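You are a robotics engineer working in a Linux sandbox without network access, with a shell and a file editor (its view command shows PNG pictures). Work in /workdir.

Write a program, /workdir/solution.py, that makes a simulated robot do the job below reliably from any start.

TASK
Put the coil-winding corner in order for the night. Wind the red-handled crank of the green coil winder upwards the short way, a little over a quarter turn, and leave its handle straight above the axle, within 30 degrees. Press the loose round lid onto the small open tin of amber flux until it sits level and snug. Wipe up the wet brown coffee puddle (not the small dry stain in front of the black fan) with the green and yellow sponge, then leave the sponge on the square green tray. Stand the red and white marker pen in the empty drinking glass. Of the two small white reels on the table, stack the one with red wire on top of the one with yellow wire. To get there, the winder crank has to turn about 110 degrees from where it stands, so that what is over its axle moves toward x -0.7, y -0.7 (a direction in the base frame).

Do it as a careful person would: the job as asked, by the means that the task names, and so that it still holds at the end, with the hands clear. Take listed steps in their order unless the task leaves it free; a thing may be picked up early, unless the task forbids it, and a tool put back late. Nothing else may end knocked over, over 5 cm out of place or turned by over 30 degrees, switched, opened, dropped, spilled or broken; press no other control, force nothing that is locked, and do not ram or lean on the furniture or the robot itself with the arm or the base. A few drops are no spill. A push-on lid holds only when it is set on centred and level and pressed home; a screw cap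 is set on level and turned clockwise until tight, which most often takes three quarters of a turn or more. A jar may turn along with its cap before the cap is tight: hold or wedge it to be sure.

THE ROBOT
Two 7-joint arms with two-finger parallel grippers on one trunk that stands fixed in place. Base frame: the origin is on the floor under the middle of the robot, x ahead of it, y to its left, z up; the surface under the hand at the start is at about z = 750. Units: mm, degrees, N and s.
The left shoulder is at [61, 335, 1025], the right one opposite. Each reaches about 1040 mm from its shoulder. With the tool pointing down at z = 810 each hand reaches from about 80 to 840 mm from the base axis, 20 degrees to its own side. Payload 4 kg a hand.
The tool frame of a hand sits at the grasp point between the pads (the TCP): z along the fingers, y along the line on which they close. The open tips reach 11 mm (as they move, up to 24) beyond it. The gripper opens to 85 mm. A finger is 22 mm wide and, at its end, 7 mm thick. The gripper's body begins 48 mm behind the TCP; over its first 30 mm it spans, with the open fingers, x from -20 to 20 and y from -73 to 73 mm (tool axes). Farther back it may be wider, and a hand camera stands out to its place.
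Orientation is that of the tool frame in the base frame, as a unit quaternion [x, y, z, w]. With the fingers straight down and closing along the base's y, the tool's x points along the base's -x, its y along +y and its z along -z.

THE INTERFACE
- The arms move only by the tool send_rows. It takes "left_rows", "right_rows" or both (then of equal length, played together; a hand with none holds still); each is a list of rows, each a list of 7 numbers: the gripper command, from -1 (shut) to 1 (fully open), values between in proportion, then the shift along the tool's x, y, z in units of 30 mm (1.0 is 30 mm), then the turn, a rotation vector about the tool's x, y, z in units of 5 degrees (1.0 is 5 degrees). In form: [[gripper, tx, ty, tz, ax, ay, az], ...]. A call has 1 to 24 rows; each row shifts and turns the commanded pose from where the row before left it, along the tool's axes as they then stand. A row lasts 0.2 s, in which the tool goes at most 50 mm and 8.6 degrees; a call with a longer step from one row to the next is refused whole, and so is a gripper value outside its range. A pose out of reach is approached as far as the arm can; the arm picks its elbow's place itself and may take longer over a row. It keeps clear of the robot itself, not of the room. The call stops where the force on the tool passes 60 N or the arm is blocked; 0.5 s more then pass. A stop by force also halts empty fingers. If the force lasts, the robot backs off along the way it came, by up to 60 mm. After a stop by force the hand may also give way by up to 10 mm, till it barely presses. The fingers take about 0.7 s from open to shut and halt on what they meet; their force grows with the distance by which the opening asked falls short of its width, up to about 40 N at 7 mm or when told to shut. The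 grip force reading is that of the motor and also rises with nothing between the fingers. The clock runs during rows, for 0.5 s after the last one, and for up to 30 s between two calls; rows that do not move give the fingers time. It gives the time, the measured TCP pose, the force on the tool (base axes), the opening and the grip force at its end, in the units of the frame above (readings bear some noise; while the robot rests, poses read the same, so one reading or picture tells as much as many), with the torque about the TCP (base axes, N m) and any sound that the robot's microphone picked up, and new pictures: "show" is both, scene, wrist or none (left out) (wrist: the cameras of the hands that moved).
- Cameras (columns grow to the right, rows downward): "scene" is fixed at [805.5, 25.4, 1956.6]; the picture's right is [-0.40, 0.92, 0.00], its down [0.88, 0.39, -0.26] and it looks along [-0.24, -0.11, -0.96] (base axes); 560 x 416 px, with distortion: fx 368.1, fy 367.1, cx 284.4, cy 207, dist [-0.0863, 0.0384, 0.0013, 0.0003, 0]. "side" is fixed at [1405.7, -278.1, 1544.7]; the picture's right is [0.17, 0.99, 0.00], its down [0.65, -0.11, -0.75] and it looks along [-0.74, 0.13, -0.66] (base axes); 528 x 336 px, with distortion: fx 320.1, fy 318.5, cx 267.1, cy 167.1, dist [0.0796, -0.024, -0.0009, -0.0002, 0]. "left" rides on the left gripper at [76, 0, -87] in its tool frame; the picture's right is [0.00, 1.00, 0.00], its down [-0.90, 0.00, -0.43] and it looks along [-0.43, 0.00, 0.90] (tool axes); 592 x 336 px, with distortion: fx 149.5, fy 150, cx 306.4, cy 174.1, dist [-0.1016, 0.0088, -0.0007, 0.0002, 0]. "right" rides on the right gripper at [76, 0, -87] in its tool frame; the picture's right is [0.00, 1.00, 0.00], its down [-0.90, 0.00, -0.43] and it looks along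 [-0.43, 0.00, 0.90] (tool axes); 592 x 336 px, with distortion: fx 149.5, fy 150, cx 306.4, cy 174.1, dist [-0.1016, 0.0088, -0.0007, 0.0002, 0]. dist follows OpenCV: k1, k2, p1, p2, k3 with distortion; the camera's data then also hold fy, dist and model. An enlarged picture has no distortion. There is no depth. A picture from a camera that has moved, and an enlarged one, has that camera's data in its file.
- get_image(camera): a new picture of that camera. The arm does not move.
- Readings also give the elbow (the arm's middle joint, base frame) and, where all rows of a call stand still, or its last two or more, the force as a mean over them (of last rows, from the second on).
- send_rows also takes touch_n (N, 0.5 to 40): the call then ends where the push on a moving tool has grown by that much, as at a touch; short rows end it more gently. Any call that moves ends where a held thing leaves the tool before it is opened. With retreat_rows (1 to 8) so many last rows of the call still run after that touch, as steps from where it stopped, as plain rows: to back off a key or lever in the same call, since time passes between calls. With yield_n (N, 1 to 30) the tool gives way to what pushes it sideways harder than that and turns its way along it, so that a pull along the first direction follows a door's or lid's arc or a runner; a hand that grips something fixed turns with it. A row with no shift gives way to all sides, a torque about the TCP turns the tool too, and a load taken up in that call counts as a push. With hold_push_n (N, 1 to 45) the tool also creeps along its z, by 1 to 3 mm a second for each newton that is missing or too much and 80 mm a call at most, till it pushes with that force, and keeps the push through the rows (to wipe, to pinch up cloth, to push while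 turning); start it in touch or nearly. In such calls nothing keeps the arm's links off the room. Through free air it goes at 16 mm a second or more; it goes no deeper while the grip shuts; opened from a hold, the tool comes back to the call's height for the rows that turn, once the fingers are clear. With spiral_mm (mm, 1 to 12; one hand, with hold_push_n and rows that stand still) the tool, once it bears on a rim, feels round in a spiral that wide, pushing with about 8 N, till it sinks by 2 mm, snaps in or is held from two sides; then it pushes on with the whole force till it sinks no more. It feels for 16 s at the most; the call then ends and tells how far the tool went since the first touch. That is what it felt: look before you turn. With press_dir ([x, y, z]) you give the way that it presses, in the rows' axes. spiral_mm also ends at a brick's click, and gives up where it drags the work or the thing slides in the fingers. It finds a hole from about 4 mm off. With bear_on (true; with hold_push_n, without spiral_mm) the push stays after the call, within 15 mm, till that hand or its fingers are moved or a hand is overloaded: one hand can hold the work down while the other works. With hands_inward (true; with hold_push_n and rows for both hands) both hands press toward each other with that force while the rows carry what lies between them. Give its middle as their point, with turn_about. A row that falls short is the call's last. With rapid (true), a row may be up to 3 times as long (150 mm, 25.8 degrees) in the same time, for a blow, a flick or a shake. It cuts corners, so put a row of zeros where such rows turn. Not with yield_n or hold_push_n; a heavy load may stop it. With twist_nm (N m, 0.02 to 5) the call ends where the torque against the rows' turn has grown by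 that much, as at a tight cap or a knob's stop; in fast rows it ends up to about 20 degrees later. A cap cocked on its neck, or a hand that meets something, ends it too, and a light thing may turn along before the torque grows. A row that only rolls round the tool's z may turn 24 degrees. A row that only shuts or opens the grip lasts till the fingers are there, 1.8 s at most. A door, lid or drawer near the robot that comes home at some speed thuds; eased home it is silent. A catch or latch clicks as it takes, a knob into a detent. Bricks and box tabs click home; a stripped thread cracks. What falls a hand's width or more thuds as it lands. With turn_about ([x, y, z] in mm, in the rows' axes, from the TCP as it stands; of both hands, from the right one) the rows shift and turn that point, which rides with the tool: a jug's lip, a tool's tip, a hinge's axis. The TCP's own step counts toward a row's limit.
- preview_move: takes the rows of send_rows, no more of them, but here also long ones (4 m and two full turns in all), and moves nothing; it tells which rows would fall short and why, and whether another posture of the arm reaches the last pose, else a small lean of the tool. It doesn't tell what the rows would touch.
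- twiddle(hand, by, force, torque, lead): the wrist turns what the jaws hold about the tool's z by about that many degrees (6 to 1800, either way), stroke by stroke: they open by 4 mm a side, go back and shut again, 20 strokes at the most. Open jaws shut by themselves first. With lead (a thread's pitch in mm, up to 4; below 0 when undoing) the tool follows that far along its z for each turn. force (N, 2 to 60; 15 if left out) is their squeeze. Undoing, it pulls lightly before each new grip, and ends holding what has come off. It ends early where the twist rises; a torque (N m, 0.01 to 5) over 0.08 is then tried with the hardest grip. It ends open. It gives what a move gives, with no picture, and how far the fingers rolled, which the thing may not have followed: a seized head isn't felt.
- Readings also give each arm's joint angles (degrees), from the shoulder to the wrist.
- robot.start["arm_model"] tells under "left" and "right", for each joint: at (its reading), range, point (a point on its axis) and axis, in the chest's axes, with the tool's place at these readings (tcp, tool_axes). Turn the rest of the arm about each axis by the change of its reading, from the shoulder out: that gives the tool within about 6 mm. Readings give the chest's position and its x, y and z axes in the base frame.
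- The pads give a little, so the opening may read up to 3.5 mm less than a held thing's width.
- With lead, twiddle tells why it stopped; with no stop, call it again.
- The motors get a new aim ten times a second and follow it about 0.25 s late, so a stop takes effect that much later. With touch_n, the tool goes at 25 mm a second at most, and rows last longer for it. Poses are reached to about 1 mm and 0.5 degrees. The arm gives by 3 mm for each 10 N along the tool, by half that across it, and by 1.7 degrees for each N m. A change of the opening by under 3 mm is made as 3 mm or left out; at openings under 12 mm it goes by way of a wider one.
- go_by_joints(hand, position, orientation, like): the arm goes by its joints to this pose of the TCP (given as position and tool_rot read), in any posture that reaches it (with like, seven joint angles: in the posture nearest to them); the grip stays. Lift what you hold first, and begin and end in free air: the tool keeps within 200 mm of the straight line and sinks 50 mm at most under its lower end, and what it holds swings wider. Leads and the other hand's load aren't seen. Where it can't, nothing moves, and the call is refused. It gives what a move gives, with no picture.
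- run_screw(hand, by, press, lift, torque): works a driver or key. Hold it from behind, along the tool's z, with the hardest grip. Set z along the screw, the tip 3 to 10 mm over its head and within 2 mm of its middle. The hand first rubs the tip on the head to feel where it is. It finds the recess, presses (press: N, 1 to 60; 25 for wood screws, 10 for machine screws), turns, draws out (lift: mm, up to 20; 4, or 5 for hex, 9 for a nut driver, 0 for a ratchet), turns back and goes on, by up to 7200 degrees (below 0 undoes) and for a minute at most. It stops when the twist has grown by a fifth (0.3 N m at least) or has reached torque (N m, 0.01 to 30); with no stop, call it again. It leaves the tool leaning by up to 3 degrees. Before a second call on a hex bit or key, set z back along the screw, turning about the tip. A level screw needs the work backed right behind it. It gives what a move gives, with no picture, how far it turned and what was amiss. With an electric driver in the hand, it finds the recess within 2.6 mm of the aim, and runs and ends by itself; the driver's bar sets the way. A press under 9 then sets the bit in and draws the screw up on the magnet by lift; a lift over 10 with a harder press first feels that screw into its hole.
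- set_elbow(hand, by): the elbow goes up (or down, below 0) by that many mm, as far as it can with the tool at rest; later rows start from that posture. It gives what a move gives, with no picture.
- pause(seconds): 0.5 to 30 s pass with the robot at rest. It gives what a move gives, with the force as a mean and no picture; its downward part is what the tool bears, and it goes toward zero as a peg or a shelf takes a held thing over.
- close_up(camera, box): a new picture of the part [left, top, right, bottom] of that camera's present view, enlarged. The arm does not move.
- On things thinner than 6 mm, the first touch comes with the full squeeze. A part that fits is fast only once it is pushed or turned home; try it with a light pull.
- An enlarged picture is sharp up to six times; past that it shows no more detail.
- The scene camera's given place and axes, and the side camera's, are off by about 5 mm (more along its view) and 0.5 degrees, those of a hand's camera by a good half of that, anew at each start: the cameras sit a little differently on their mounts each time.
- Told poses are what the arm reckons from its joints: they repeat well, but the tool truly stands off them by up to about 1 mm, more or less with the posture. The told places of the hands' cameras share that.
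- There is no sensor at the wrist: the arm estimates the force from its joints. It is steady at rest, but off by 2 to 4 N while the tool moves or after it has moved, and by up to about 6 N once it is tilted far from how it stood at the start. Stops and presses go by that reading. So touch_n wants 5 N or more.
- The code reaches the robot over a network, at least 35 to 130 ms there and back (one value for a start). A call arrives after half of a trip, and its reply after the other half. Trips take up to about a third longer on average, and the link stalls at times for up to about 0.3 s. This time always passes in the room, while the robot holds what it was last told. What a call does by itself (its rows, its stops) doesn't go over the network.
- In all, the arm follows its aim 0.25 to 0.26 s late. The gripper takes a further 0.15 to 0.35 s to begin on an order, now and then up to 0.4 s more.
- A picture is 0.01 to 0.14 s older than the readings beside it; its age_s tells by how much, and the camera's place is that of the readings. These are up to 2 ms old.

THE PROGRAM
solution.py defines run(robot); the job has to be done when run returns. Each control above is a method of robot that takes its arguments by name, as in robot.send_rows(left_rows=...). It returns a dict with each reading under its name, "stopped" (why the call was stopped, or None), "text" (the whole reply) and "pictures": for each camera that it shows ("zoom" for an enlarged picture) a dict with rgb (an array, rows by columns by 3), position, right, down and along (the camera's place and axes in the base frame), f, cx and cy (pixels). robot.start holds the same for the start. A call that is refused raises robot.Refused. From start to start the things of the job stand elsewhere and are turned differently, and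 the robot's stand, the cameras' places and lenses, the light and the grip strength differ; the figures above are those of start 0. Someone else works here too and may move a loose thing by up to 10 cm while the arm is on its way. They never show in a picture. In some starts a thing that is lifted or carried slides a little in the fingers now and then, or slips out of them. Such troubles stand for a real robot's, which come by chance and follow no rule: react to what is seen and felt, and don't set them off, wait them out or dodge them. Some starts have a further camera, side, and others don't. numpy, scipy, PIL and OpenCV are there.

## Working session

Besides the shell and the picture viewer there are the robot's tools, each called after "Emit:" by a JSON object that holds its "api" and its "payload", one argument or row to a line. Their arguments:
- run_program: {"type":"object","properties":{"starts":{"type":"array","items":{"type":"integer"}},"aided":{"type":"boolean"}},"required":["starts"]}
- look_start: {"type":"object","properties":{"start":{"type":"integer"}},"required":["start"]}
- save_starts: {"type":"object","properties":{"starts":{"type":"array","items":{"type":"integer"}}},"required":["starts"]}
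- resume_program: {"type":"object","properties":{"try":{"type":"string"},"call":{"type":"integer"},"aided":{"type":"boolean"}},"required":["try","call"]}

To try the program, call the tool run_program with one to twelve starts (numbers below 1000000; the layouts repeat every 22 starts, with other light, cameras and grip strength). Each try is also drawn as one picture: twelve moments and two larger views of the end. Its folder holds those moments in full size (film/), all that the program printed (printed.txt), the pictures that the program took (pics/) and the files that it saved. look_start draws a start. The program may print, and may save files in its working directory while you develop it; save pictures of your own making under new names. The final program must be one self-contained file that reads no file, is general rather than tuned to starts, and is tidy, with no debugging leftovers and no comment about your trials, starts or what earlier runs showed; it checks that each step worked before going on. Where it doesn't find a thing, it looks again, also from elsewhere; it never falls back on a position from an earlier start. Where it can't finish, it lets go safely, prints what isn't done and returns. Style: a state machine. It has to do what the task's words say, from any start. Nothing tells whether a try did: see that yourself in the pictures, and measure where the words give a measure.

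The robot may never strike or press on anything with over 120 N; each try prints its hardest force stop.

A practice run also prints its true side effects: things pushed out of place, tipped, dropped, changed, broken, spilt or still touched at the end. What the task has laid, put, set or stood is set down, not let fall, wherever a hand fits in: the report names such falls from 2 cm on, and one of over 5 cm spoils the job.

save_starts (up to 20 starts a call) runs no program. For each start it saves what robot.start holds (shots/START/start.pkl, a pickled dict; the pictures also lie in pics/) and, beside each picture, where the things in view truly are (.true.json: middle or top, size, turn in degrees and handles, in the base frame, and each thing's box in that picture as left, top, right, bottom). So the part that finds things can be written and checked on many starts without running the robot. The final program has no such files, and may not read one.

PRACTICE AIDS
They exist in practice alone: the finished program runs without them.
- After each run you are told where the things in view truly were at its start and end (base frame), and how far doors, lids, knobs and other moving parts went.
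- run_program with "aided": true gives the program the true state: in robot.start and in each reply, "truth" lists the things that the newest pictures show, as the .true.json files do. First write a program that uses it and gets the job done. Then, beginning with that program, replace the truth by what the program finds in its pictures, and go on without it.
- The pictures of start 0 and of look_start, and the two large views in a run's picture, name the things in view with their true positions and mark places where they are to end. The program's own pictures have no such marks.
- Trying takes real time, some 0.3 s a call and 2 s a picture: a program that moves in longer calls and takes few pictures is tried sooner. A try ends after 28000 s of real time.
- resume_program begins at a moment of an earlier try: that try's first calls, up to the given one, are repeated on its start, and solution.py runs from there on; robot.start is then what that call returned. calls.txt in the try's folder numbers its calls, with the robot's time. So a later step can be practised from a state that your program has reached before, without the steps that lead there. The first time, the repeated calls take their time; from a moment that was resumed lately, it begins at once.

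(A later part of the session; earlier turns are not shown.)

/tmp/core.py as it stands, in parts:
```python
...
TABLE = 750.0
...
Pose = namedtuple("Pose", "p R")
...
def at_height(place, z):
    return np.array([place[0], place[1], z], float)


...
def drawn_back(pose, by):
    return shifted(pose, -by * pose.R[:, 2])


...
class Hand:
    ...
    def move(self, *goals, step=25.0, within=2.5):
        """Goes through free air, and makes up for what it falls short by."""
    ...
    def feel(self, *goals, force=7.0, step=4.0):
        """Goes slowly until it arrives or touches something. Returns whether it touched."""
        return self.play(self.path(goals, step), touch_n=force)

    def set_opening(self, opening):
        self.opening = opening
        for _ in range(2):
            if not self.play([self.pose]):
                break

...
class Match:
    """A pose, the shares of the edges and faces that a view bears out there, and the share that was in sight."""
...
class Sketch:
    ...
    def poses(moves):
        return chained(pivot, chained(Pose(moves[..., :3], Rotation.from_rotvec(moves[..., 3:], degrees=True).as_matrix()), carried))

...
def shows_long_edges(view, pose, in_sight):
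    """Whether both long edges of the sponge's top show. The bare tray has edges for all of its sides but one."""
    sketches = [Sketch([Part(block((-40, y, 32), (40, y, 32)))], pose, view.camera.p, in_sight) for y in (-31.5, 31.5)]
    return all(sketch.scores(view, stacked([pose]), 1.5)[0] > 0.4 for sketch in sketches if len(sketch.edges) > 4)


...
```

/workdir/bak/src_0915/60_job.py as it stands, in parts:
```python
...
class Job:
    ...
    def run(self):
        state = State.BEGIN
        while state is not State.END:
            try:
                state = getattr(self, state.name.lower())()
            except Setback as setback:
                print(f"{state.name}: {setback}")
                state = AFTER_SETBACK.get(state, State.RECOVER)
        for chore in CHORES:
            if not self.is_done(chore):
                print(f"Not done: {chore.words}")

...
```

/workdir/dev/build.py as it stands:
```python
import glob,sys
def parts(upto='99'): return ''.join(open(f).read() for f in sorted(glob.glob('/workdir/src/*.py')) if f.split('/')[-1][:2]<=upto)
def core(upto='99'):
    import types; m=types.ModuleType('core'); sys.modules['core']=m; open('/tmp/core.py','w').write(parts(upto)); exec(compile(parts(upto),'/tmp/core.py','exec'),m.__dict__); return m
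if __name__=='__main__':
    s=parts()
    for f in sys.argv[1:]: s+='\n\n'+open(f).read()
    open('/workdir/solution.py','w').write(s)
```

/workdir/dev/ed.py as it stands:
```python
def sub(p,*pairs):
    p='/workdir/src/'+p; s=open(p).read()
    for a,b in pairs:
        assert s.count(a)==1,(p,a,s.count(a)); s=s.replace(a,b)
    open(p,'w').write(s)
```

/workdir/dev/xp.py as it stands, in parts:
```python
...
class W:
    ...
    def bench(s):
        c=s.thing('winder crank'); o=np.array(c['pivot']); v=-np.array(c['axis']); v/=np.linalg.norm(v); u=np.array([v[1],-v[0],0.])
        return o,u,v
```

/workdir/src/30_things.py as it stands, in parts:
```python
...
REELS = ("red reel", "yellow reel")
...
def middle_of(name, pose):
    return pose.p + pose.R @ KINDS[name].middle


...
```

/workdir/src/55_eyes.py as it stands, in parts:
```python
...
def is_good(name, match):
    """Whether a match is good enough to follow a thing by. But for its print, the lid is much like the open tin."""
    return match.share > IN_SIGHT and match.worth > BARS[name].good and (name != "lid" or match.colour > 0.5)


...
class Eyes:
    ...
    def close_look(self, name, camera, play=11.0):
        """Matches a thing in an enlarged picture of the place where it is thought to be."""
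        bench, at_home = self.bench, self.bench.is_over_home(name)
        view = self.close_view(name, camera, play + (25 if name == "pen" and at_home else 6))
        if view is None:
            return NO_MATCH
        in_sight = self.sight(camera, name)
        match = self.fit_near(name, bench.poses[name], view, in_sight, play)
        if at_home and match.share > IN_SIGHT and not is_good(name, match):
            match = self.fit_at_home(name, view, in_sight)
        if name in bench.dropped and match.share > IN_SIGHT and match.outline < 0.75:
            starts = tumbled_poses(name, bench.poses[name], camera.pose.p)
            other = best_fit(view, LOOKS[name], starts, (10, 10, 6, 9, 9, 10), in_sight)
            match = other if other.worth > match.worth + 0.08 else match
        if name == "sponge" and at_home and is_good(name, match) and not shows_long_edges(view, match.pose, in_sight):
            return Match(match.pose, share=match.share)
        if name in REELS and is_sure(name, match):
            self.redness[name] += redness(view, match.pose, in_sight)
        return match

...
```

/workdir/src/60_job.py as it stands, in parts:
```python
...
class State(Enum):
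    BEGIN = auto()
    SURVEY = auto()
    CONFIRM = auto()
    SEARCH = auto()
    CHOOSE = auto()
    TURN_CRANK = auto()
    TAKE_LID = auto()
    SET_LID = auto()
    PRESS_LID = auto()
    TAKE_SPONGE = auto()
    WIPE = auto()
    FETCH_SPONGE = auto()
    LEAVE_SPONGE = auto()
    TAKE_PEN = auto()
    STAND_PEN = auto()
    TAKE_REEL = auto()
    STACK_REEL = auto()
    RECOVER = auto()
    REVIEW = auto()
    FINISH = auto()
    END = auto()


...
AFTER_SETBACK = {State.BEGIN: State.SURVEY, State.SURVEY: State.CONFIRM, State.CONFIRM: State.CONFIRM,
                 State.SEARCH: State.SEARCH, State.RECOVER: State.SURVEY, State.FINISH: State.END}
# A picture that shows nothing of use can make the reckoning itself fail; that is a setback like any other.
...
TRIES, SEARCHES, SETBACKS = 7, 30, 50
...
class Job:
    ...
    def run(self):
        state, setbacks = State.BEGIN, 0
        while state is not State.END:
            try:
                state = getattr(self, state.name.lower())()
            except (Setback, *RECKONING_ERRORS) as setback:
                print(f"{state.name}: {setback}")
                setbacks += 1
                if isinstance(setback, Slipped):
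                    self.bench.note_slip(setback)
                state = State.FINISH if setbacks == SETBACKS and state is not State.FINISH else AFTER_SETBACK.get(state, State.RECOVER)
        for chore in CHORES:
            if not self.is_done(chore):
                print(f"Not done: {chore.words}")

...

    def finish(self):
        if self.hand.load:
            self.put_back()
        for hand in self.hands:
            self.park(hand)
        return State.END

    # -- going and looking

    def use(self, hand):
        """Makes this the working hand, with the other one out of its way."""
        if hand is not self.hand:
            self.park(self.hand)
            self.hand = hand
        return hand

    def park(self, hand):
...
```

View /workdir/view/z.png

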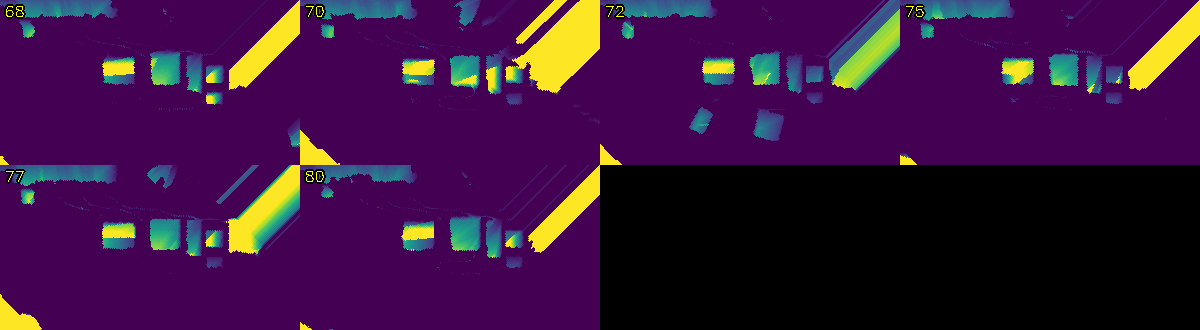

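```bash
cd /workdir; cat src/30_things.py src/40_plans.py
```

```text
# ---------------------------------------------------------------- the things and the room between them

Solid = namedtuple("Solid", "centre R half round")
Grip = namedtuple("Grip", "pose cost")


def block(low, high):
    low, high = np.array(low, float), np.array(high, float)
    return Solid((low + high) / 2, np.eye(3), (high - low) / 2, False)


def drum(centre, radius, length, axis=2):
    return Solid(np.array(centre, float), np.roll(np.eye(3), axis + 1, 0), np.array([radius, radius, length / 2]), True)


def rod(start, end, radius):
    """A drum from one point to another, and a little beyond both."""
    R = Rotation.align_vectors([end - start], [UP])[0].as_matrix()
    return Solid((start + end) / 2, R, np.array([radius, radius, (np.linalg.norm(end - start) + radius) / 2]), True)


def solid_at(pose, solid):
    return solid._replace(centre=pose.p + pose.R @ solid.centre, R=pose.R @ solid.R)


def solid_distance(solid, points):
    local = np.abs((points - solid.centre) @ solid.R)
    if solid.round:
        over = np.stack([np.hypot(local[..., 0], local[..., 1]), local[..., 2]], -1) - solid.half[1:]
    else:
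        over = local - solid.half
    return np.linalg.norm(np.maximum(over, 0), axis=-1) + np.minimum(over.max(-1), 0)


def hidden_by(solids, eye, points, margin=0.0):
    """Which points these solids, grown by a margin, hide from an eye."""
    hidden = np.zeros(points.shape[:-1], bool)
    for solid in solids:
        start, way, half = (points - solid.centre) @ solid.R, (eye - points) @ solid.R + 1e-9, solid.half + margin
        low, high = (-half - start) / way, (half - start) / way
        enter, leave = np.minimum(low, high).max(-1), np.maximum(low, high).min(-1)
        if solid.round:
            a, b, c = ((u * v)[..., :2].sum(-1) for u, v in ((way, way), (way, start), (start, start)))
            root = np.sqrt(np.maximum(b * b - a * (c - half[0] ** 2), 0))
            enter, leave = np.maximum(enter, (-b - root) / a), np.minimum(leave, (-b + root) / a)
        hidden |= np.maximum(enter, 0) < np.minimum(leave, 1)
    return hidden


def solid_points(solid):
    """Points on the edges of a solid, at most some 20 mm apart."""
    x, y, z = (np.linspace(-half, half, int(half / 10) + 2) for half in solid.half)
    if solid.round:
        ring = solid.half[0] * level(np.linspace(0, 360, int(solid.half[0] / 3) + 4, endpoint=False))
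        local = (ring + z[:, None, None] * UP).reshape(-1, 3)
    else:
        local = np.stack(np.meshgrid(x, y, z), -1).reshape(-1, 3)
        local = local[(np.abs(local) > solid.half - 0.01).sum(1) >= 2]
    return solid.centre + local @ solid.R.T


def grip_at(point, R, width, past, cost):
    """The tool's pose when the fingers, shut to `width`, reach `past` mm beyond `point`."""
    return Grip(Pose(np.array(point) + R[:, 2] * (past - fingertip(width)), R), cost)


def low_grip(point, R, width, lowest, cost):
    """A grip that reaches as far past `point` as keeps the fingers' lowest corner at the height `lowest`."""
    droop = 11 * abs(R[2, 0]) + (width / 2 + 9) * abs(R[2, 1])
    return grip_at(point, R, width, (point[2] - droop - lowest) / -R[2, 2], cost)


@dataclass
class Kind:
    """A thing's shape, in a frame at the middle of its foot, and how it is held."""
    solids: list
    width: float = 0.0
    opening: float = 0.0
    squeeze: float = 0.0
    release: float = 0.0
    alike: tuple = tuple(range(0, 360, 15))
    grips: tuple = ()
    sag: float = 0.0

    @cached_property
    def height(self):
        return self.points[:, 2].max()

    @cached_property
    def middle(self):
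        return (self.points.min(0) + self.points.max(0)) / 2

    @cached_property
    def points(self):
        return np.vstack([solid_points(solid) for solid in self.solids])

    def held_at(self, width, force):
        return self.width - 9 < width < self.width + 6 and force > 2


AXLE_HEIGHT, CRANK_RADIUS, HANDLE_OUT, CRANK_AT_FIRST = 95.0, 53.0, 70.0, 110.0
GLASS_FLOOR, TRAY_FLOOR, PEN_LENGTH, PEN_RADIUS = 12.0, 2.0, 135.0, 9.0

REEL = Kind([drum((0, 0, 18), 29, 36)], 58, 72, 44, 72, tuple(range(0, 360, 10)), tuple(
    grip_at((0, 0, 35), attitude(0, pitch), 58, past, (pitch / 35) ** 2 + (24 - past) / 14)
    for pitch in range(-70, 51, 10) for past in (24, 11) if past == 24 or abs(pitch) >= 30))
KINDS = {
    # The winder's frame lies under its axle: x along the base plate, y along the axle toward the crank.
    "winder": Kind([block((-45, -40, 0), (150, 40, 11)), block((-29, -26, 0), (39, 26, 127)),
                    drum((0, -49, AXLE_HEIGHT), 28, 4, 1), drum((0, -93, AXLE_HEIGHT), 28, 4, 1),
                    drum((0, -31, AXLE_HEIGHT), 10, 146, 1),
                    drum((120, -75, 62), 31, 58, 1), drum((120, -70, 62), 11, 88, 1),
                    block((110, -40, 0), (130, -30, 72)), drum((60, -70, 97), 5, 120, 0)], alike=(0,)),
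    "lid": Kind([drum((0, 0, 4.5), 29, 9)], 58, 74, 44, 74, grips=tuple(
        low_grip((0, 0, 6), attitude(0, pitch), 58, 1.2, (pitch / 8) ** 2) for pitch in (0, 8, -8, 16, -16))),
    "tin": Kind([drum((0, 0, 11), 27, 22)]),
    "sponge": Kind([block((-45, -30, 0), (45, 30, 32))], 46, 80, 44, 72, (0, 180), tuple(
        low_grip((x, 0, 22), attitude(0, pitch), 46, 11, (pitch / 18) ** 2 + (x / 12) ** 2)
        for pitch in (0, 12, -12, 24, -24) for x in (0, -16, 16)), sag=6.0),
    "tray": Kind([block((-50, -50, 0), (50, 50, 20))], alike=(0, 90, 180, 270)),
    # The pen is held near its -x end, so that its +x end goes into the glass.
    "pen": Kind([drum((0, 0, PEN_RADIUS), PEN_RADIUS, PEN_LENGTH, 0)], 17, 36, 0, 50, (0, 180), tuple(
        low_grip((-44, 0, PEN_RADIUS), attitude(yaw, pitch, roll), 17, 1.2, (pitch / 45) ** 2 + (roll / 7) ** 2)
        for yaw in (0, 180) for pitch in range(-45, 46, 15) for roll in (0, 7, -7, 14, -14, 20, -20))),
    "glass": Kind([drum((0, 0, 46), 40, 92)]),
    "red reel": REEL,
    "yellow reel": REEL,
}
REELS = ("red reel", "yellow reel")
UPRIGHT, ON_ITS_SIDE = Pose(np.zeros(3), np.eye(3)), Pose(np.array([0.0, 18.0, 29.0]), turn(0, 90.0))
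UPSIDE_DOWN = Pose(np.array([0.0, 0.0, 36.0]), turn(0, 180.0))
HOMES = {"lid": "tin", "sponge": "tray", "pen": "glass", "red reel": "yellow reel"}
# A thing is well placed if its middle is this near its home's axis and between these heights, and it leans no more.
Limits = namedtuple("Limits", "off low high lean")
LIMITS = {"lid": Limits(9, 14, 33, 14), "sponge": Limits(20, 10, 28, 12), "pen": Limits(32, 55, 100, 45),
          "red reel": Limits(9, 46, 62, 9)}


def middle_of(name, pose):
    return pose.p + pose.R @ KINDS[name].middle


def is_round_from_above(name, pose):
    return len(KINDS[name].alike) > 4 and abs(pose.R[2, 2]) > 0.9


def lies_flat(name, pose):
    return abs(placed(pose, KINDS[name].points)[:, 2].min() - TABLE) < 0.8 and np.abs(pose.R[2]).max() > 0.99999


def handle_place(crank):
    """The middle of the crank's handle in the winder's frame; `crank` is its angle from straight up toward +x."""
    angle = np.radians(crank)
    return np.array([CRANK_RADIUS * np.sin(angle), HANDLE_OUT, AXLE_HEIGHT + CRANK_RADIUS * np.cos(angle)])


def crank_angle(winder, handle):
    x, _, z = (handle - winder.p) @ winder.R
    return np.degrees(np.arctan2(x, z - AXLE_HEIGHT))


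def crank_solids(crank):
    about_axle = Pose(AXLE_HEIGHT * UP, turn(1, crank))
    return [solid_at(about_axle, block((-8, 33, -8), (8, 41, CRANK_RADIUS + 8))),
            drum(handle_place(crank), 9, 58, 1)]


class Room:
    """What the hands have to keep clear of: some solids, the clutter on the bench, and the table."""

    def __init__(self, solids, clutter):
        self.solids, self.clutter = solids, clutter

    def distance(self, points):
        nearest = self.clutter.distance(points)
        low, high = points.reshape(-1, 3).min(0), points.reshape(-1, 3).max(0)
        for solid in self.solids:
            if np.linalg.norm(solid.centre - np.clip(solid.centre, low, high)) < np.linalg.norm(solid.half) + 80:
                nearest = np.minimum(nearest, solid_distance(solid, points))
        return nearest

    def hand_gap(self, poses, opening):
        """For each tool pose, the smallest gap around the hand. Only the pads may come close to the table."""
        balls = hand_balls(opening)
        points = placed(poses, balls[:, :3])
        gaps = self.distance(points)
        heights = points[..., 2] - TABLE
        heights[..., :PAD_BALLS][heights[..., :PAD_BALLS] > balls[:PAD_BALLS, 3] - 1] = np.inf
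        gaps = np.minimum(gaps, heights)
        return (gaps - balls[:, 3]).min(-1)

    def load_gap(self, poses, load):
        return self.distance(placed(chained(poses, load.pose), KINDS[load.name].points)).min(-1)

    def travel_gap(self, poses, opening, load):
        """The smallest gap around hand and load, the table included."""
        gaps = np.minimum(self.hand_gap(poses, opening), poses.p[..., 2] - 18 - TABLE)
        if load:
            lowest = placed(chained(poses, load.pose), KINDS[load.name].points)[..., 2].min(-1)
            gaps = np.minimum(gaps, np.minimum(self.load_gap(poses, load), lowest + 5 - TABLE))
        return gaps


class Whereabouts(dict):
    def __missing__(self, name):
        raise Setback(f"the {name} has not been found")


class Bench:
    """What is known about where the things are. A thing that is held or lost has no pose."""

    def __init__(self, shoulders):
        self.poses = Whereabouts()
        self.last_seen, self.dropped = {}, set()
        self.crank = CRANK_AT_FIRST
        self.wet = np.zeros((0, 3))
        self.clutter = Clutter()
        self.arm_bases = [drum(at_height(shoulder, 900), 60, 360) for shoulder in shoulders]

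    def forget(self, name):
        self.last_seen[name] = middle_of(name, self.poses.pop(name))

    def note_slip(self, slip):
        self.last_seen[slip.name] = slip.place
        self.dropped.add(slip.name)

    def is_over_home(self, name):
        return (name in self.poses and HOMES.get(name) in self.poses
                and apart(middle_of(name, self.poses[name]), self.poses[HOMES[name]].p) < 42)

    def is_home(self, name):
        if not self.is_over_home(name):
            return False
        pose, limits = self.poses[name], LIMITS[name]
        middle = middle_of(name, pose)
        lean = np.degrees(np.arccos(min(abs(pose.R[2, 0 if name == "pen" else 2]), 1.0)))
        return (apart(middle, self.poses[HOMES[name]].p) < limits.off and limits.low < middle[2] - TABLE < limits.high
                and lean < limits.lean)

    def solids(self, name):
        own = KINDS[name].solids + (crank_solids(self.crank) if name == "winder" else [])
        return [solid_at(self.poses[name], solid) for solid in own]

    def landmarks(self, name):
        """The points of a thing that a camera should see."""
        if name == "winder":
            return solid_points(self.solids(name)[-1])
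        points = placed(self.poses[name], KINDS[name].points)
        return points[points[:, 2] > points[:, 2].max() - 8]

    def room(self, *without):
        solids = [solid for name in self.poses if name not in without for solid in self.solids(name)]
        return Room(solids + self.arm_bases, self.clutter)


# ---------------------------------------------------------------- plans

@dataclass
class Visit:
    """A working pose, with the ways (offsets from it, outward) for the empty and for the loaded hand."""
    hand: Hand
    goal: Pose
    load: Load
    empty_way: np.ndarray
    loaded_way: np.ndarray
    posture: np.ndarray
    cost: float

    def way_out(self, loaded):
        return [shifted(self.goal, offset) for offset in (self.loaded_way if loaded else self.empty_way)]

    def way_in(self, loaded):
        return self.way_out(loaded)[::-1] + [self.goal]

    def short_of_goal(self, loaded, by):
        """The way in, ending this far before the goal or at its last corner."""
        *way, corner, _ = self.way_in(loaded)
        last_leg = corner.p - self.goal.p
        return way + [corner, shifted(self.goal, last_leg * min(1.0, by / np.linalg.norm(last_leg)))]


def tightness(gap):
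    """The cost of a gap: none if it is wide, and rising steeply as it closes."""
    return np.where(gap > -1, (np.maximum(20 - gap, 0) / 11) ** 2 + np.maximum(5 - gap, 0) * 1.5, np.inf)


def filled_in(way, step=14.0):
    corners = np.vstack([np.zeros(3), way])
    return np.vstack([np.linspace(a, b, int(np.linalg.norm(b - a) / step) + 2) for a, b in zip(corners, corners[1:])])


def ways_out(R, rise, loaded, sideways):
    """Ways to leave a working pose, with their costs. Open fingers can only slide along the thing between them."""
    ways = [([rise * UP], 0.0 if loaded else 0.3)]
    if not loaded or sideways:
        ways.append(([-rise * R[:, 2]], 0.3 if loaded else 0.0))
    if sideways:
        along_pads = heading(R[:, 1]) + 90
        for angle in (range(0, 360, 45) if loaded else (0, 180)):
            for length in (62, 105):
                out = length * level(along_pads + angle) + 7 * UP
                ways.append(([7 * UP, out, out + (rise - 7) * UP], length / 80))
    return [(np.array(way), cost) for way, cost in ways]


class Stop:
    """A place where a thing is taken or left: the poses that it may have there, and what is in the way."""

    def __init__(self, name, poses, hand_room, load_room, rise, sideways=False, opening=None):
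        self.name, self.kind, self.poses = name, KINDS[name], poses
        self.hand_room, self.load_room = hand_room, load_room
        self.rise, self.sideways = rise, sideways
        self.opening = opening or self.kind.opening

    def rough_costs(self, hand, grip):
        """The tool poses for this grip, with costs that leave out the ways in and out."""
        goals = chained(self.poses, grip)
        costs = hand.linkage.best_postures([goals])[1]
        fit = np.isfinite(costs)
        if fit.any():
            costs[fit] += tightness(self.hand_room.hand_gap(among(goals, fit), self.opening))
        return goals, costs

    def best_visit(self, hand, grip, start=None):
        goals, costs = self.rough_costs(hand, grip)
        best = None
        for i in costs.argsort():
            if not costs[i] < (best.cost if best else np.inf):
                break
            visit = self.visit(hand, among(goals, i), Load(self.name, inverted(grip)), start)
            if np.isfinite(visit.cost) and (best is None or visit.cost < best.cost):
                best = visit
        return best

    def visit(self, hand, goal, load, start):
        empty_way, empty_cost = self.best_way(hand, goal, None)
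        loaded_way, loaded_cost = self.best_way(hand, goal, load)
        stations = [stacked([shifted(goal, offset)]) for offset in (empty_way[-1], 0, loaded_way[-1])]
        (posture,), (strain,) = hand.linkage.best_postures(stations)
        cost = strain + empty_cost + loaded_cost / 2 + hand.effort(posture, start)
        return Visit(hand, goal, load, empty_way, loaded_way, posture, cost)

    def corrected(self, visit, load):
        """The same visit, after a small change in where the thing lies or in how it is held."""
        goals = chained(self.poses, inverted(load.pose))
        nearest = np.einsum("nij,ij->n", goals.R, visit.goal.R).argmax()
        return replace(visit, goal=among(goals, nearest), load=load)

    def best_way(self, hand, goal, load):
        ways = ways_out(goal.R, self.rise if load else 90.0, bool(load), self.sideways)
        ends = stacked([shifted(goal, way[-1]) for way, _ in ways])
        costs = hand.linkage.best_postures([ends])[1] / 4
        for i, (way, cost) in enumerate(ways):
            if np.isfinite(costs[i]):
                poses = Pose(goal.p + filled_in([*way, way[-1] + 90 * UP]), goal.R)
                gap = self.hand_room.hand_gap(poses, self.kind.width if load else self.opening).min()
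                if load:
                    # A load may stand close to its neighbours, as long as its way leads away from them.
                    gaps, gone = self.load_room.load_gap(poses, load), np.linalg.norm(poses.p - goal.p, axis=1)
                    gap = min(gap, (gaps + np.maximum(8 - gaps[0] - 0.1 * gone, 0)).min())
                costs[i] += cost + tightness(gap)
        return ways[costs.argmin()][0], costs.min()


def plan_transfer(hands, source, target, on_the_way=()):
    """Chooses the hand and the grip that suit both ends, and the stops between. Returns the visit that takes the thing."""
    options = []
    for hand in hands:
        for grip in source.kind.grips:
            bound = grip.cost + source.rough_costs(hand, grip.pose)[1].min()
            if np.isfinite(bound):
                extra = sum(min(stop.rough_costs(hand, grip.pose)[1].min(), 15.0) for stop in on_the_way)
                options.append((bound + extra + target.rough_costs(hand, grip.pose)[1].min(), hand, grip, extra))
    best, best_cost = None, np.inf
    for bound, hand, grip, extra in sorted(options, key=lambda option: option[0]):
        if not bound < best_cost:
            break
        take = source.best_visit(hand, grip.pose)
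        leave = take and target.best_visit(hand, grip.pose, take.posture)
        if leave:
            cost = grip.cost + extra + take.cost + leave.cost
            if cost < best_cost:
                best, best_cost = take, cost
    return best


def turned_alike(name, pose):
    """All poses in which the thing would lie there just the same."""
    turns = turn(2, np.array(KINDS[name].alike, float))
    return Pose(np.tile(pose.p, (len(turns), 1)), pose.R @ turns)


def in_tray(bench, poses):
    """A stop for the sponge. The fingers fit between it and the tray's wall if they are only a little open."""
    room = bench.room("sponge", "tray")
    return Stop("sponge", poses, room, room, 45.0, opening=KINDS["sponge"].release)


def source_stop(bench, name):
    room, pose = bench.room(name), bench.poses[name]
    poses = turned_alike(name, pose)
    if name == "sponge" and bench.is_over_home(name):
        return in_tray(bench, poses)
    if name in REELS and not is_round_from_above(name, pose):
        # Either flange of a lying reel may become its top.
        poses = Pose(*map(np.concatenate, zip(poses, turned_alike(name, chained(pose, UPSIDE_DOWN)))))
    return Stop(name, poses, room, room, 24.0, sideways=True)


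def home_poses(bench, name):
    """The poses in which the job wants this thing."""
    home = HOMES[name]
    on_home = Pose((TRAY_FLOOR if name == "sponge" else KINDS[home].height) * UP, np.eye(3))
    if name == "pen":
        on_home = Pose(np.array([-PEN_RADIUS, 0, GLASS_FLOOR + PEN_LENGTH / 2]), turn(1, 90.0))
    return chained(turned_alike(home, bench.poses[home]), on_home)


def home_stop(bench, name):
    poses, load_room = home_poses(bench, name), bench.room(name, HOMES[name])
    if name == "sponge":
        return in_tray(bench, poses)
    if name == "pen":
        return Stop(name, poses, bench.room(name), load_room, 105.0, opening=KINDS[name].release)
    return Stop(name, poses, load_room, load_room, 22.0, sideways=name == "red reel")


def wiping_stops(bench):
    """The sponge on the far and on the near side of the wet places."""
    room, turns = bench.room("sponge"), turn(2, np.arange(0.0, 360.0, 30.0))
    rim = bench.wet[[bench.wet[:, 0].argmin(), bench.wet[:, 0].argmax()]] if len(bench.wet) else []
    return [Stop("sponge", Pose(np.tile(place, (len(turns), 1)), turns), room, room, 24.0, opening=46.0) for place in rim]


def free_stop(bench, name, near, rest):
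    """Places for setting a thing down for a while: well clear of all else, and between things that stand on the table."""
    room = bench.room(name)
    known = np.array([pose.p for pose in bench.poses.values()] + [bench.last_seen[name]] * 2)
    spots = np.array([at_height(a + k * (b - a), TABLE) for a, b in combinations(known, 2) for k in (0, 0.3, 0.5, 0.7, 1)])
    reach = np.hypot(*KINDS[name].points[:, :2].T).max()
    gaps = np.min([room.distance(spots + z * UP) for z in (15, 60, 110)], 0) - reach
    if len(bench.wet):
        gaps = np.minimum(gaps, np.linalg.norm(spots[:, None] - bench.wet, axis=-1).min(1) - reach)
    costs = np.maximum(45 - gaps, 0) / 10 + np.linalg.norm(spots - near, axis=1) / 200
    turns = turn(2, np.arange(0.0, 360.0, 30.0))
    poses = stacked([chained(Pose(spot, R), rest) for spot in spots[costs.argsort()[:6]] for R in turns])
    return Stop(name, poses, room, room, 30.0)


def handle_grip(bench, grip, crank):
    """The tool's pose when it holds the crank's handle at this angle; the hand keeps its attitude all the way."""
    return chained(bench.poses["winder"], shifted(grip, handle_place(crank)))


def crank_arc(bench, grip, step):
    """The way to the top, and a little beyond it, as the handle lags behind the fingers."""
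    angles = np.linspace(bench.crank, -4.0 * np.sign(bench.crank), int(abs(bench.crank) / step) + 2)
    return [handle_grip(bench, grip, angle) for angle in angles]


CRANK_OPENING = 45.0


def plan_crank(hands, bench):
    """Chooses the hand and its grip on the handle. Returns them with the posture to arrive in, or None."""
    room = Room(bench.room("winder").solids + [solid_at(bench.poses["winder"], s) for s in KINDS["winder"].solids],
                bench.clutter)
    options = []
    for yaw, pitch, roll in product((-90, 90), (0, 12, -12, 24, -24), range(-45, 46, 15)):
        R = turn(1, roll) @ attitude(yaw, pitch)
        grip = grip_at((0, 4, 0), R, 18, 11, (pitch / 15) ** 2 + (roll / 25) ** 2 + (yaw > 0))
        arc = crank_arc(bench, grip.pose, 25.0)
        way = [drawn_back(arc[0], 90)] + arc + [drawn_back(arc[-1], 70)]
        cost = grip.cost + tightness(room.hand_gap(stacked(way), CRANK_OPENING).min())
        for hand in hands:
            (posture,), (strain,) = hand.linkage.best_postures([stacked([pose]) for pose in way])
            options.append((cost + strain + hand.effort(posture), hand, grip.pose, posture))
    cost, *plan = min(options, key=lambda option: option[0])
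    return plan if np.isfinite(cost) else None


Stroke = namedtuple("Stroke", "start end posture missed")


def plan_stroke(hand, bench, wet):
    """The straight stroke of the held sponge, across its length, that best passes over the wet places, or None."""
    room, grip = bench.room("sponge"), inverted(hand.load.pose)
    middle = at_height(wet.mean(0), TABLE)
    across = np.arange(-120.0, 121.0, 8.0)
    best, best_worth = None, -np.inf
    for R in turn(2, np.arange(0.0, 360.0, 15.0)):
        x, y, _ = ((wet - middle) @ R).T
        if not np.isfinite(hand.easiest(stacked([chained(Pose(middle, R), grip)]))[1][0]):
            continue
        for lane in np.arange(-50.0, 51.0, 10.0):
            under = np.clip((45 - np.abs(x - lane)) / 12, 0, 1)
            if not under.any():
                continue
            spots = across[(across > y[under > 0].min() - 42) & (across < y[under > 0].max() + 42)]
            poses = chained(Pose(middle + lane * R[:, 0] + spots[:, None] * R[:, 1], R), grip)
            free = room.travel_gap(shifted(poses, 20 * UP), hand.width, None) > 8
            runs, count = ndimage.label(free & (room.load_gap(poses, hand.load) > 7))
            for run in (np.flatnonzero(runs == k + 1) for k in range(count)):
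                rubbed = np.minimum(spots[run[-1]], y + 30) - np.maximum(spots[run[0]], y - 30)
                wiped = under * np.clip(rubbed / 40, 0, 1)
                worth = 10 * wiped.mean() + 0.02 * np.min(45 - np.abs(x - lane)).clip(0, 25)
                if wiped.max() > 0.2 and worth > best_worth:
                    ends = [Pose(poses.p[i], poses.R) for i in (run[0], run[-1])]
                    stations = [stacked([pose]) for pose in (shifted(ends[0], 60 * UP), *ends)]
                    (posture,), (strain,) = hand.linkage.best_postures(stations)
                    worth -= 0.3 * strain + 0.6 * hand.effort(posture)
                    if worth > best_worth:
                        best, best_worth = Stroke(*ends, posture, wet[wiped < 0.8]), worth
    return best


CAMERA_MOUNT = np.array([76.0, 0.0, -87.0])
# Where a thing that is looked at may be, in the tool frame.
VIEW_SPOTS = np.array([(x, y, z) for z in (55, 90, 130, 180, 240)
                       for x, y in ((0, 0), (35, 0), (70, 0), (100, 0), (-40, 0), (-40, 110), (-40, -110))], float)
Vantage = namedtuple("Vantage", "hand pose posture")


def plan_hover(hands, bench, place):
    """The easiest way for one of these hands to be at a place, pointing down, or None."""
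    poses = Pose(np.tile(place, (24, 1)), attitude(np.arange(0.0, 360.0, 15.0)))
    best, best_cost = None, np.inf
    for hand in hands:
        postures, costs = hand.easiest(poses)
        costs += tightness(bench.room().travel_gap(poses, hand.width, hand.load))
        if costs.min() < best_cost:
            best, best_cost = Vantage(hand, among(poses, costs.argmin()), postures[costs.argmin()]), costs.min()
    return best


def hidden_by_balls(balls, eye, points):
    """Which points these balls (x, y, z, radius) hide from an eye."""
    length = np.linalg.norm(points - eye, axis=-1, keepdims=True)
    rays, centres = (points - eye) / length, balls[:, :3] - eye
    along = rays @ centres.T
    nearest = np.clip(along, 0, length)
    return ((centres ** 2).sum(1) + nearest * (nearest - 2 * along) < balls[:, 3] ** 2).any(-1)


def hidden_by_hand(eye, points, opening, load):
    """Which points (tool frame) the fingers, or what they hold, hide from the hand's camera at `eye`."""
    balls = hand_balls(opening) + [0, 0, 0, 1]
    held = [solid_at(load.pose, solid) for solid in KINDS[load.name].solids] if load else []
    return hidden_by_balls(balls[balls[:, 2] > -80], eye, points) | hidden_by(held, eye, points, 2.0)


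def plan_view(hands, bench, name, points, attitudes=None, least_slant=0.0):
    """A pose from which a hand's camera has a close and free view of these points of a thing, not too aslant."""
    if attitudes is None:
        attitudes = np.array([attitude(yaw, pitch) for pitch in (0, 20, -20, 40) for yaw in range(0, 360, 30)])
    options = []
    for hand in hands:
        carried = [hand.load.name] if hand.load else []
        room, blinds = bench.room(*carried), bench.room(name, *carried).solids
        for spot in VIEW_SPOTS:
            poses = Pose(points.mean(0) - attitudes @ spot, attitudes)
            postures, costs = hand.easiest(poses)
            costs += (spot[2] / 35 if hand.load else abs(spot[2] - 90) / 80) + np.hypot(*spot[:2]) / 100 + 3 * (1 + attitudes[:, 2, 2])
            slant = np.degrees(np.arccos((attitudes @ (CAMERA_MOUNT - spot))[:, 2] / np.linalg.norm(CAMERA_MOUNT - spot)))
            costs += np.abs(slant - slant.clip(least_slant, 48.0)) / 5
            options += [(costs[i], hand, among(poses, i), postures[i], room, blinds) for i in np.flatnonzero(np.isfinite(costs))]
    best, best_cost = None, np.inf
    for cost, hand, pose, posture, room, blinds in sorted(options, key=lambda option: option[0]):
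        if cost >= best_cost:
            break
        way_down = shifted(pose, np.arange(0.0, 150.0, 15.0)[:, None] * UP)
        cost += tightness(room.travel_gap(way_down, hand.width, hand.load).min() - (5 if hand.load else 15))
        hidden = hidden_by_hand(CAMERA_MOUNT, (points - pose.p) @ pose.R, hand.width, hand.load)
        cost += 12 * np.mean(hidden | hidden_by(blinds, pose.p + pose.R @ CAMERA_MOUNT, points))
        if cost < best_cost:
            best, best_cost = Vantage(hand, pose, posture), cost
    if best is None:
        raise Setback(f"no camera gets a view of the {name}")
    return best
```

```bash
cd /workdir/dev; python3 - <<'EOF'
from ed import sub
sub('30_things.py',
('''    def solids(self, name):
        own =''','''    def is_other_reel(self, name, pose):
        """Whether a reel in this pose would stand where the other one is known to be."""
        others = [self.poses[other] for other in REELS if other != name and other in self.poses]
        return name in REELS and any(np.linalg.norm(middle_of(name, pose) - middle_of(name, other)) < 24 for other in others)

    def solids(self, name):
        own ='''))
sub('55_eyes.py',
('''        if name == "sponge" and at_home and is_good(name, match) and not shows_long_edges(view, match.pose, in_sight):
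            return Match(match.pose, share=match.share)
''','''        if is_good(name, match) and (bench.is_other_reel(name, match.pose)
                                     or name == "sponge" and at_home and not shows_long_edges(view, match.pose, in_sight)):
            return Match(match.pose, share=match.share)
'''))
sub('60_job.py',
('''    FINISH = auto()
''','''    FINISH = auto()
    GIVE_UP = auto()
'''),
('''State.RECOVER: State.SURVEY, State.FINISH: State.END}''','''State.RECOVER: State.SURVEY, State.FINISH: State.GIVE_UP,
                 State.GIVE_UP: State.END}'''),
('''                state = State.FINISH if setbacks == SETBACKS and state is not State.FINISH else AFTER_SETBACK.get(state, State.RECOVER)
''','''                state = AFTER_SETBACK.get(state, State.RECOVER)
                if setbacks >= SETBACKS and state not in (State.GIVE_UP, State.END):
                    state = State.FINISH
'''),
('''    # -- going and looking
''','''    def give_up(self):
        """Lowers what is still held until it bears on something, and leaves it there."""
        hand, here = self.hand, self.hand.pose
        if hand.load:
            hand.feel(Pose(at_height(here.p, TABLE), here.R), force=5.0)
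            hand.load = None
            hand.set_opening(85.0)
            hand.move(drawn_back(hand.pose, 90))
        return State.END

    # -- going and looking
'''))
EOF
python3 build.py hooks.py; timeout 500 python3 kin.py 0 | tail -3
```

```text
0 t182 cpu38 lid:r p-0 r0 c0 g40 | spo:r p-0 r0 c0 g20 | pen:r p-15 r0 c1 g27 | red:r p10 r0 c0 g48 [57, 62, 191, 88]
```

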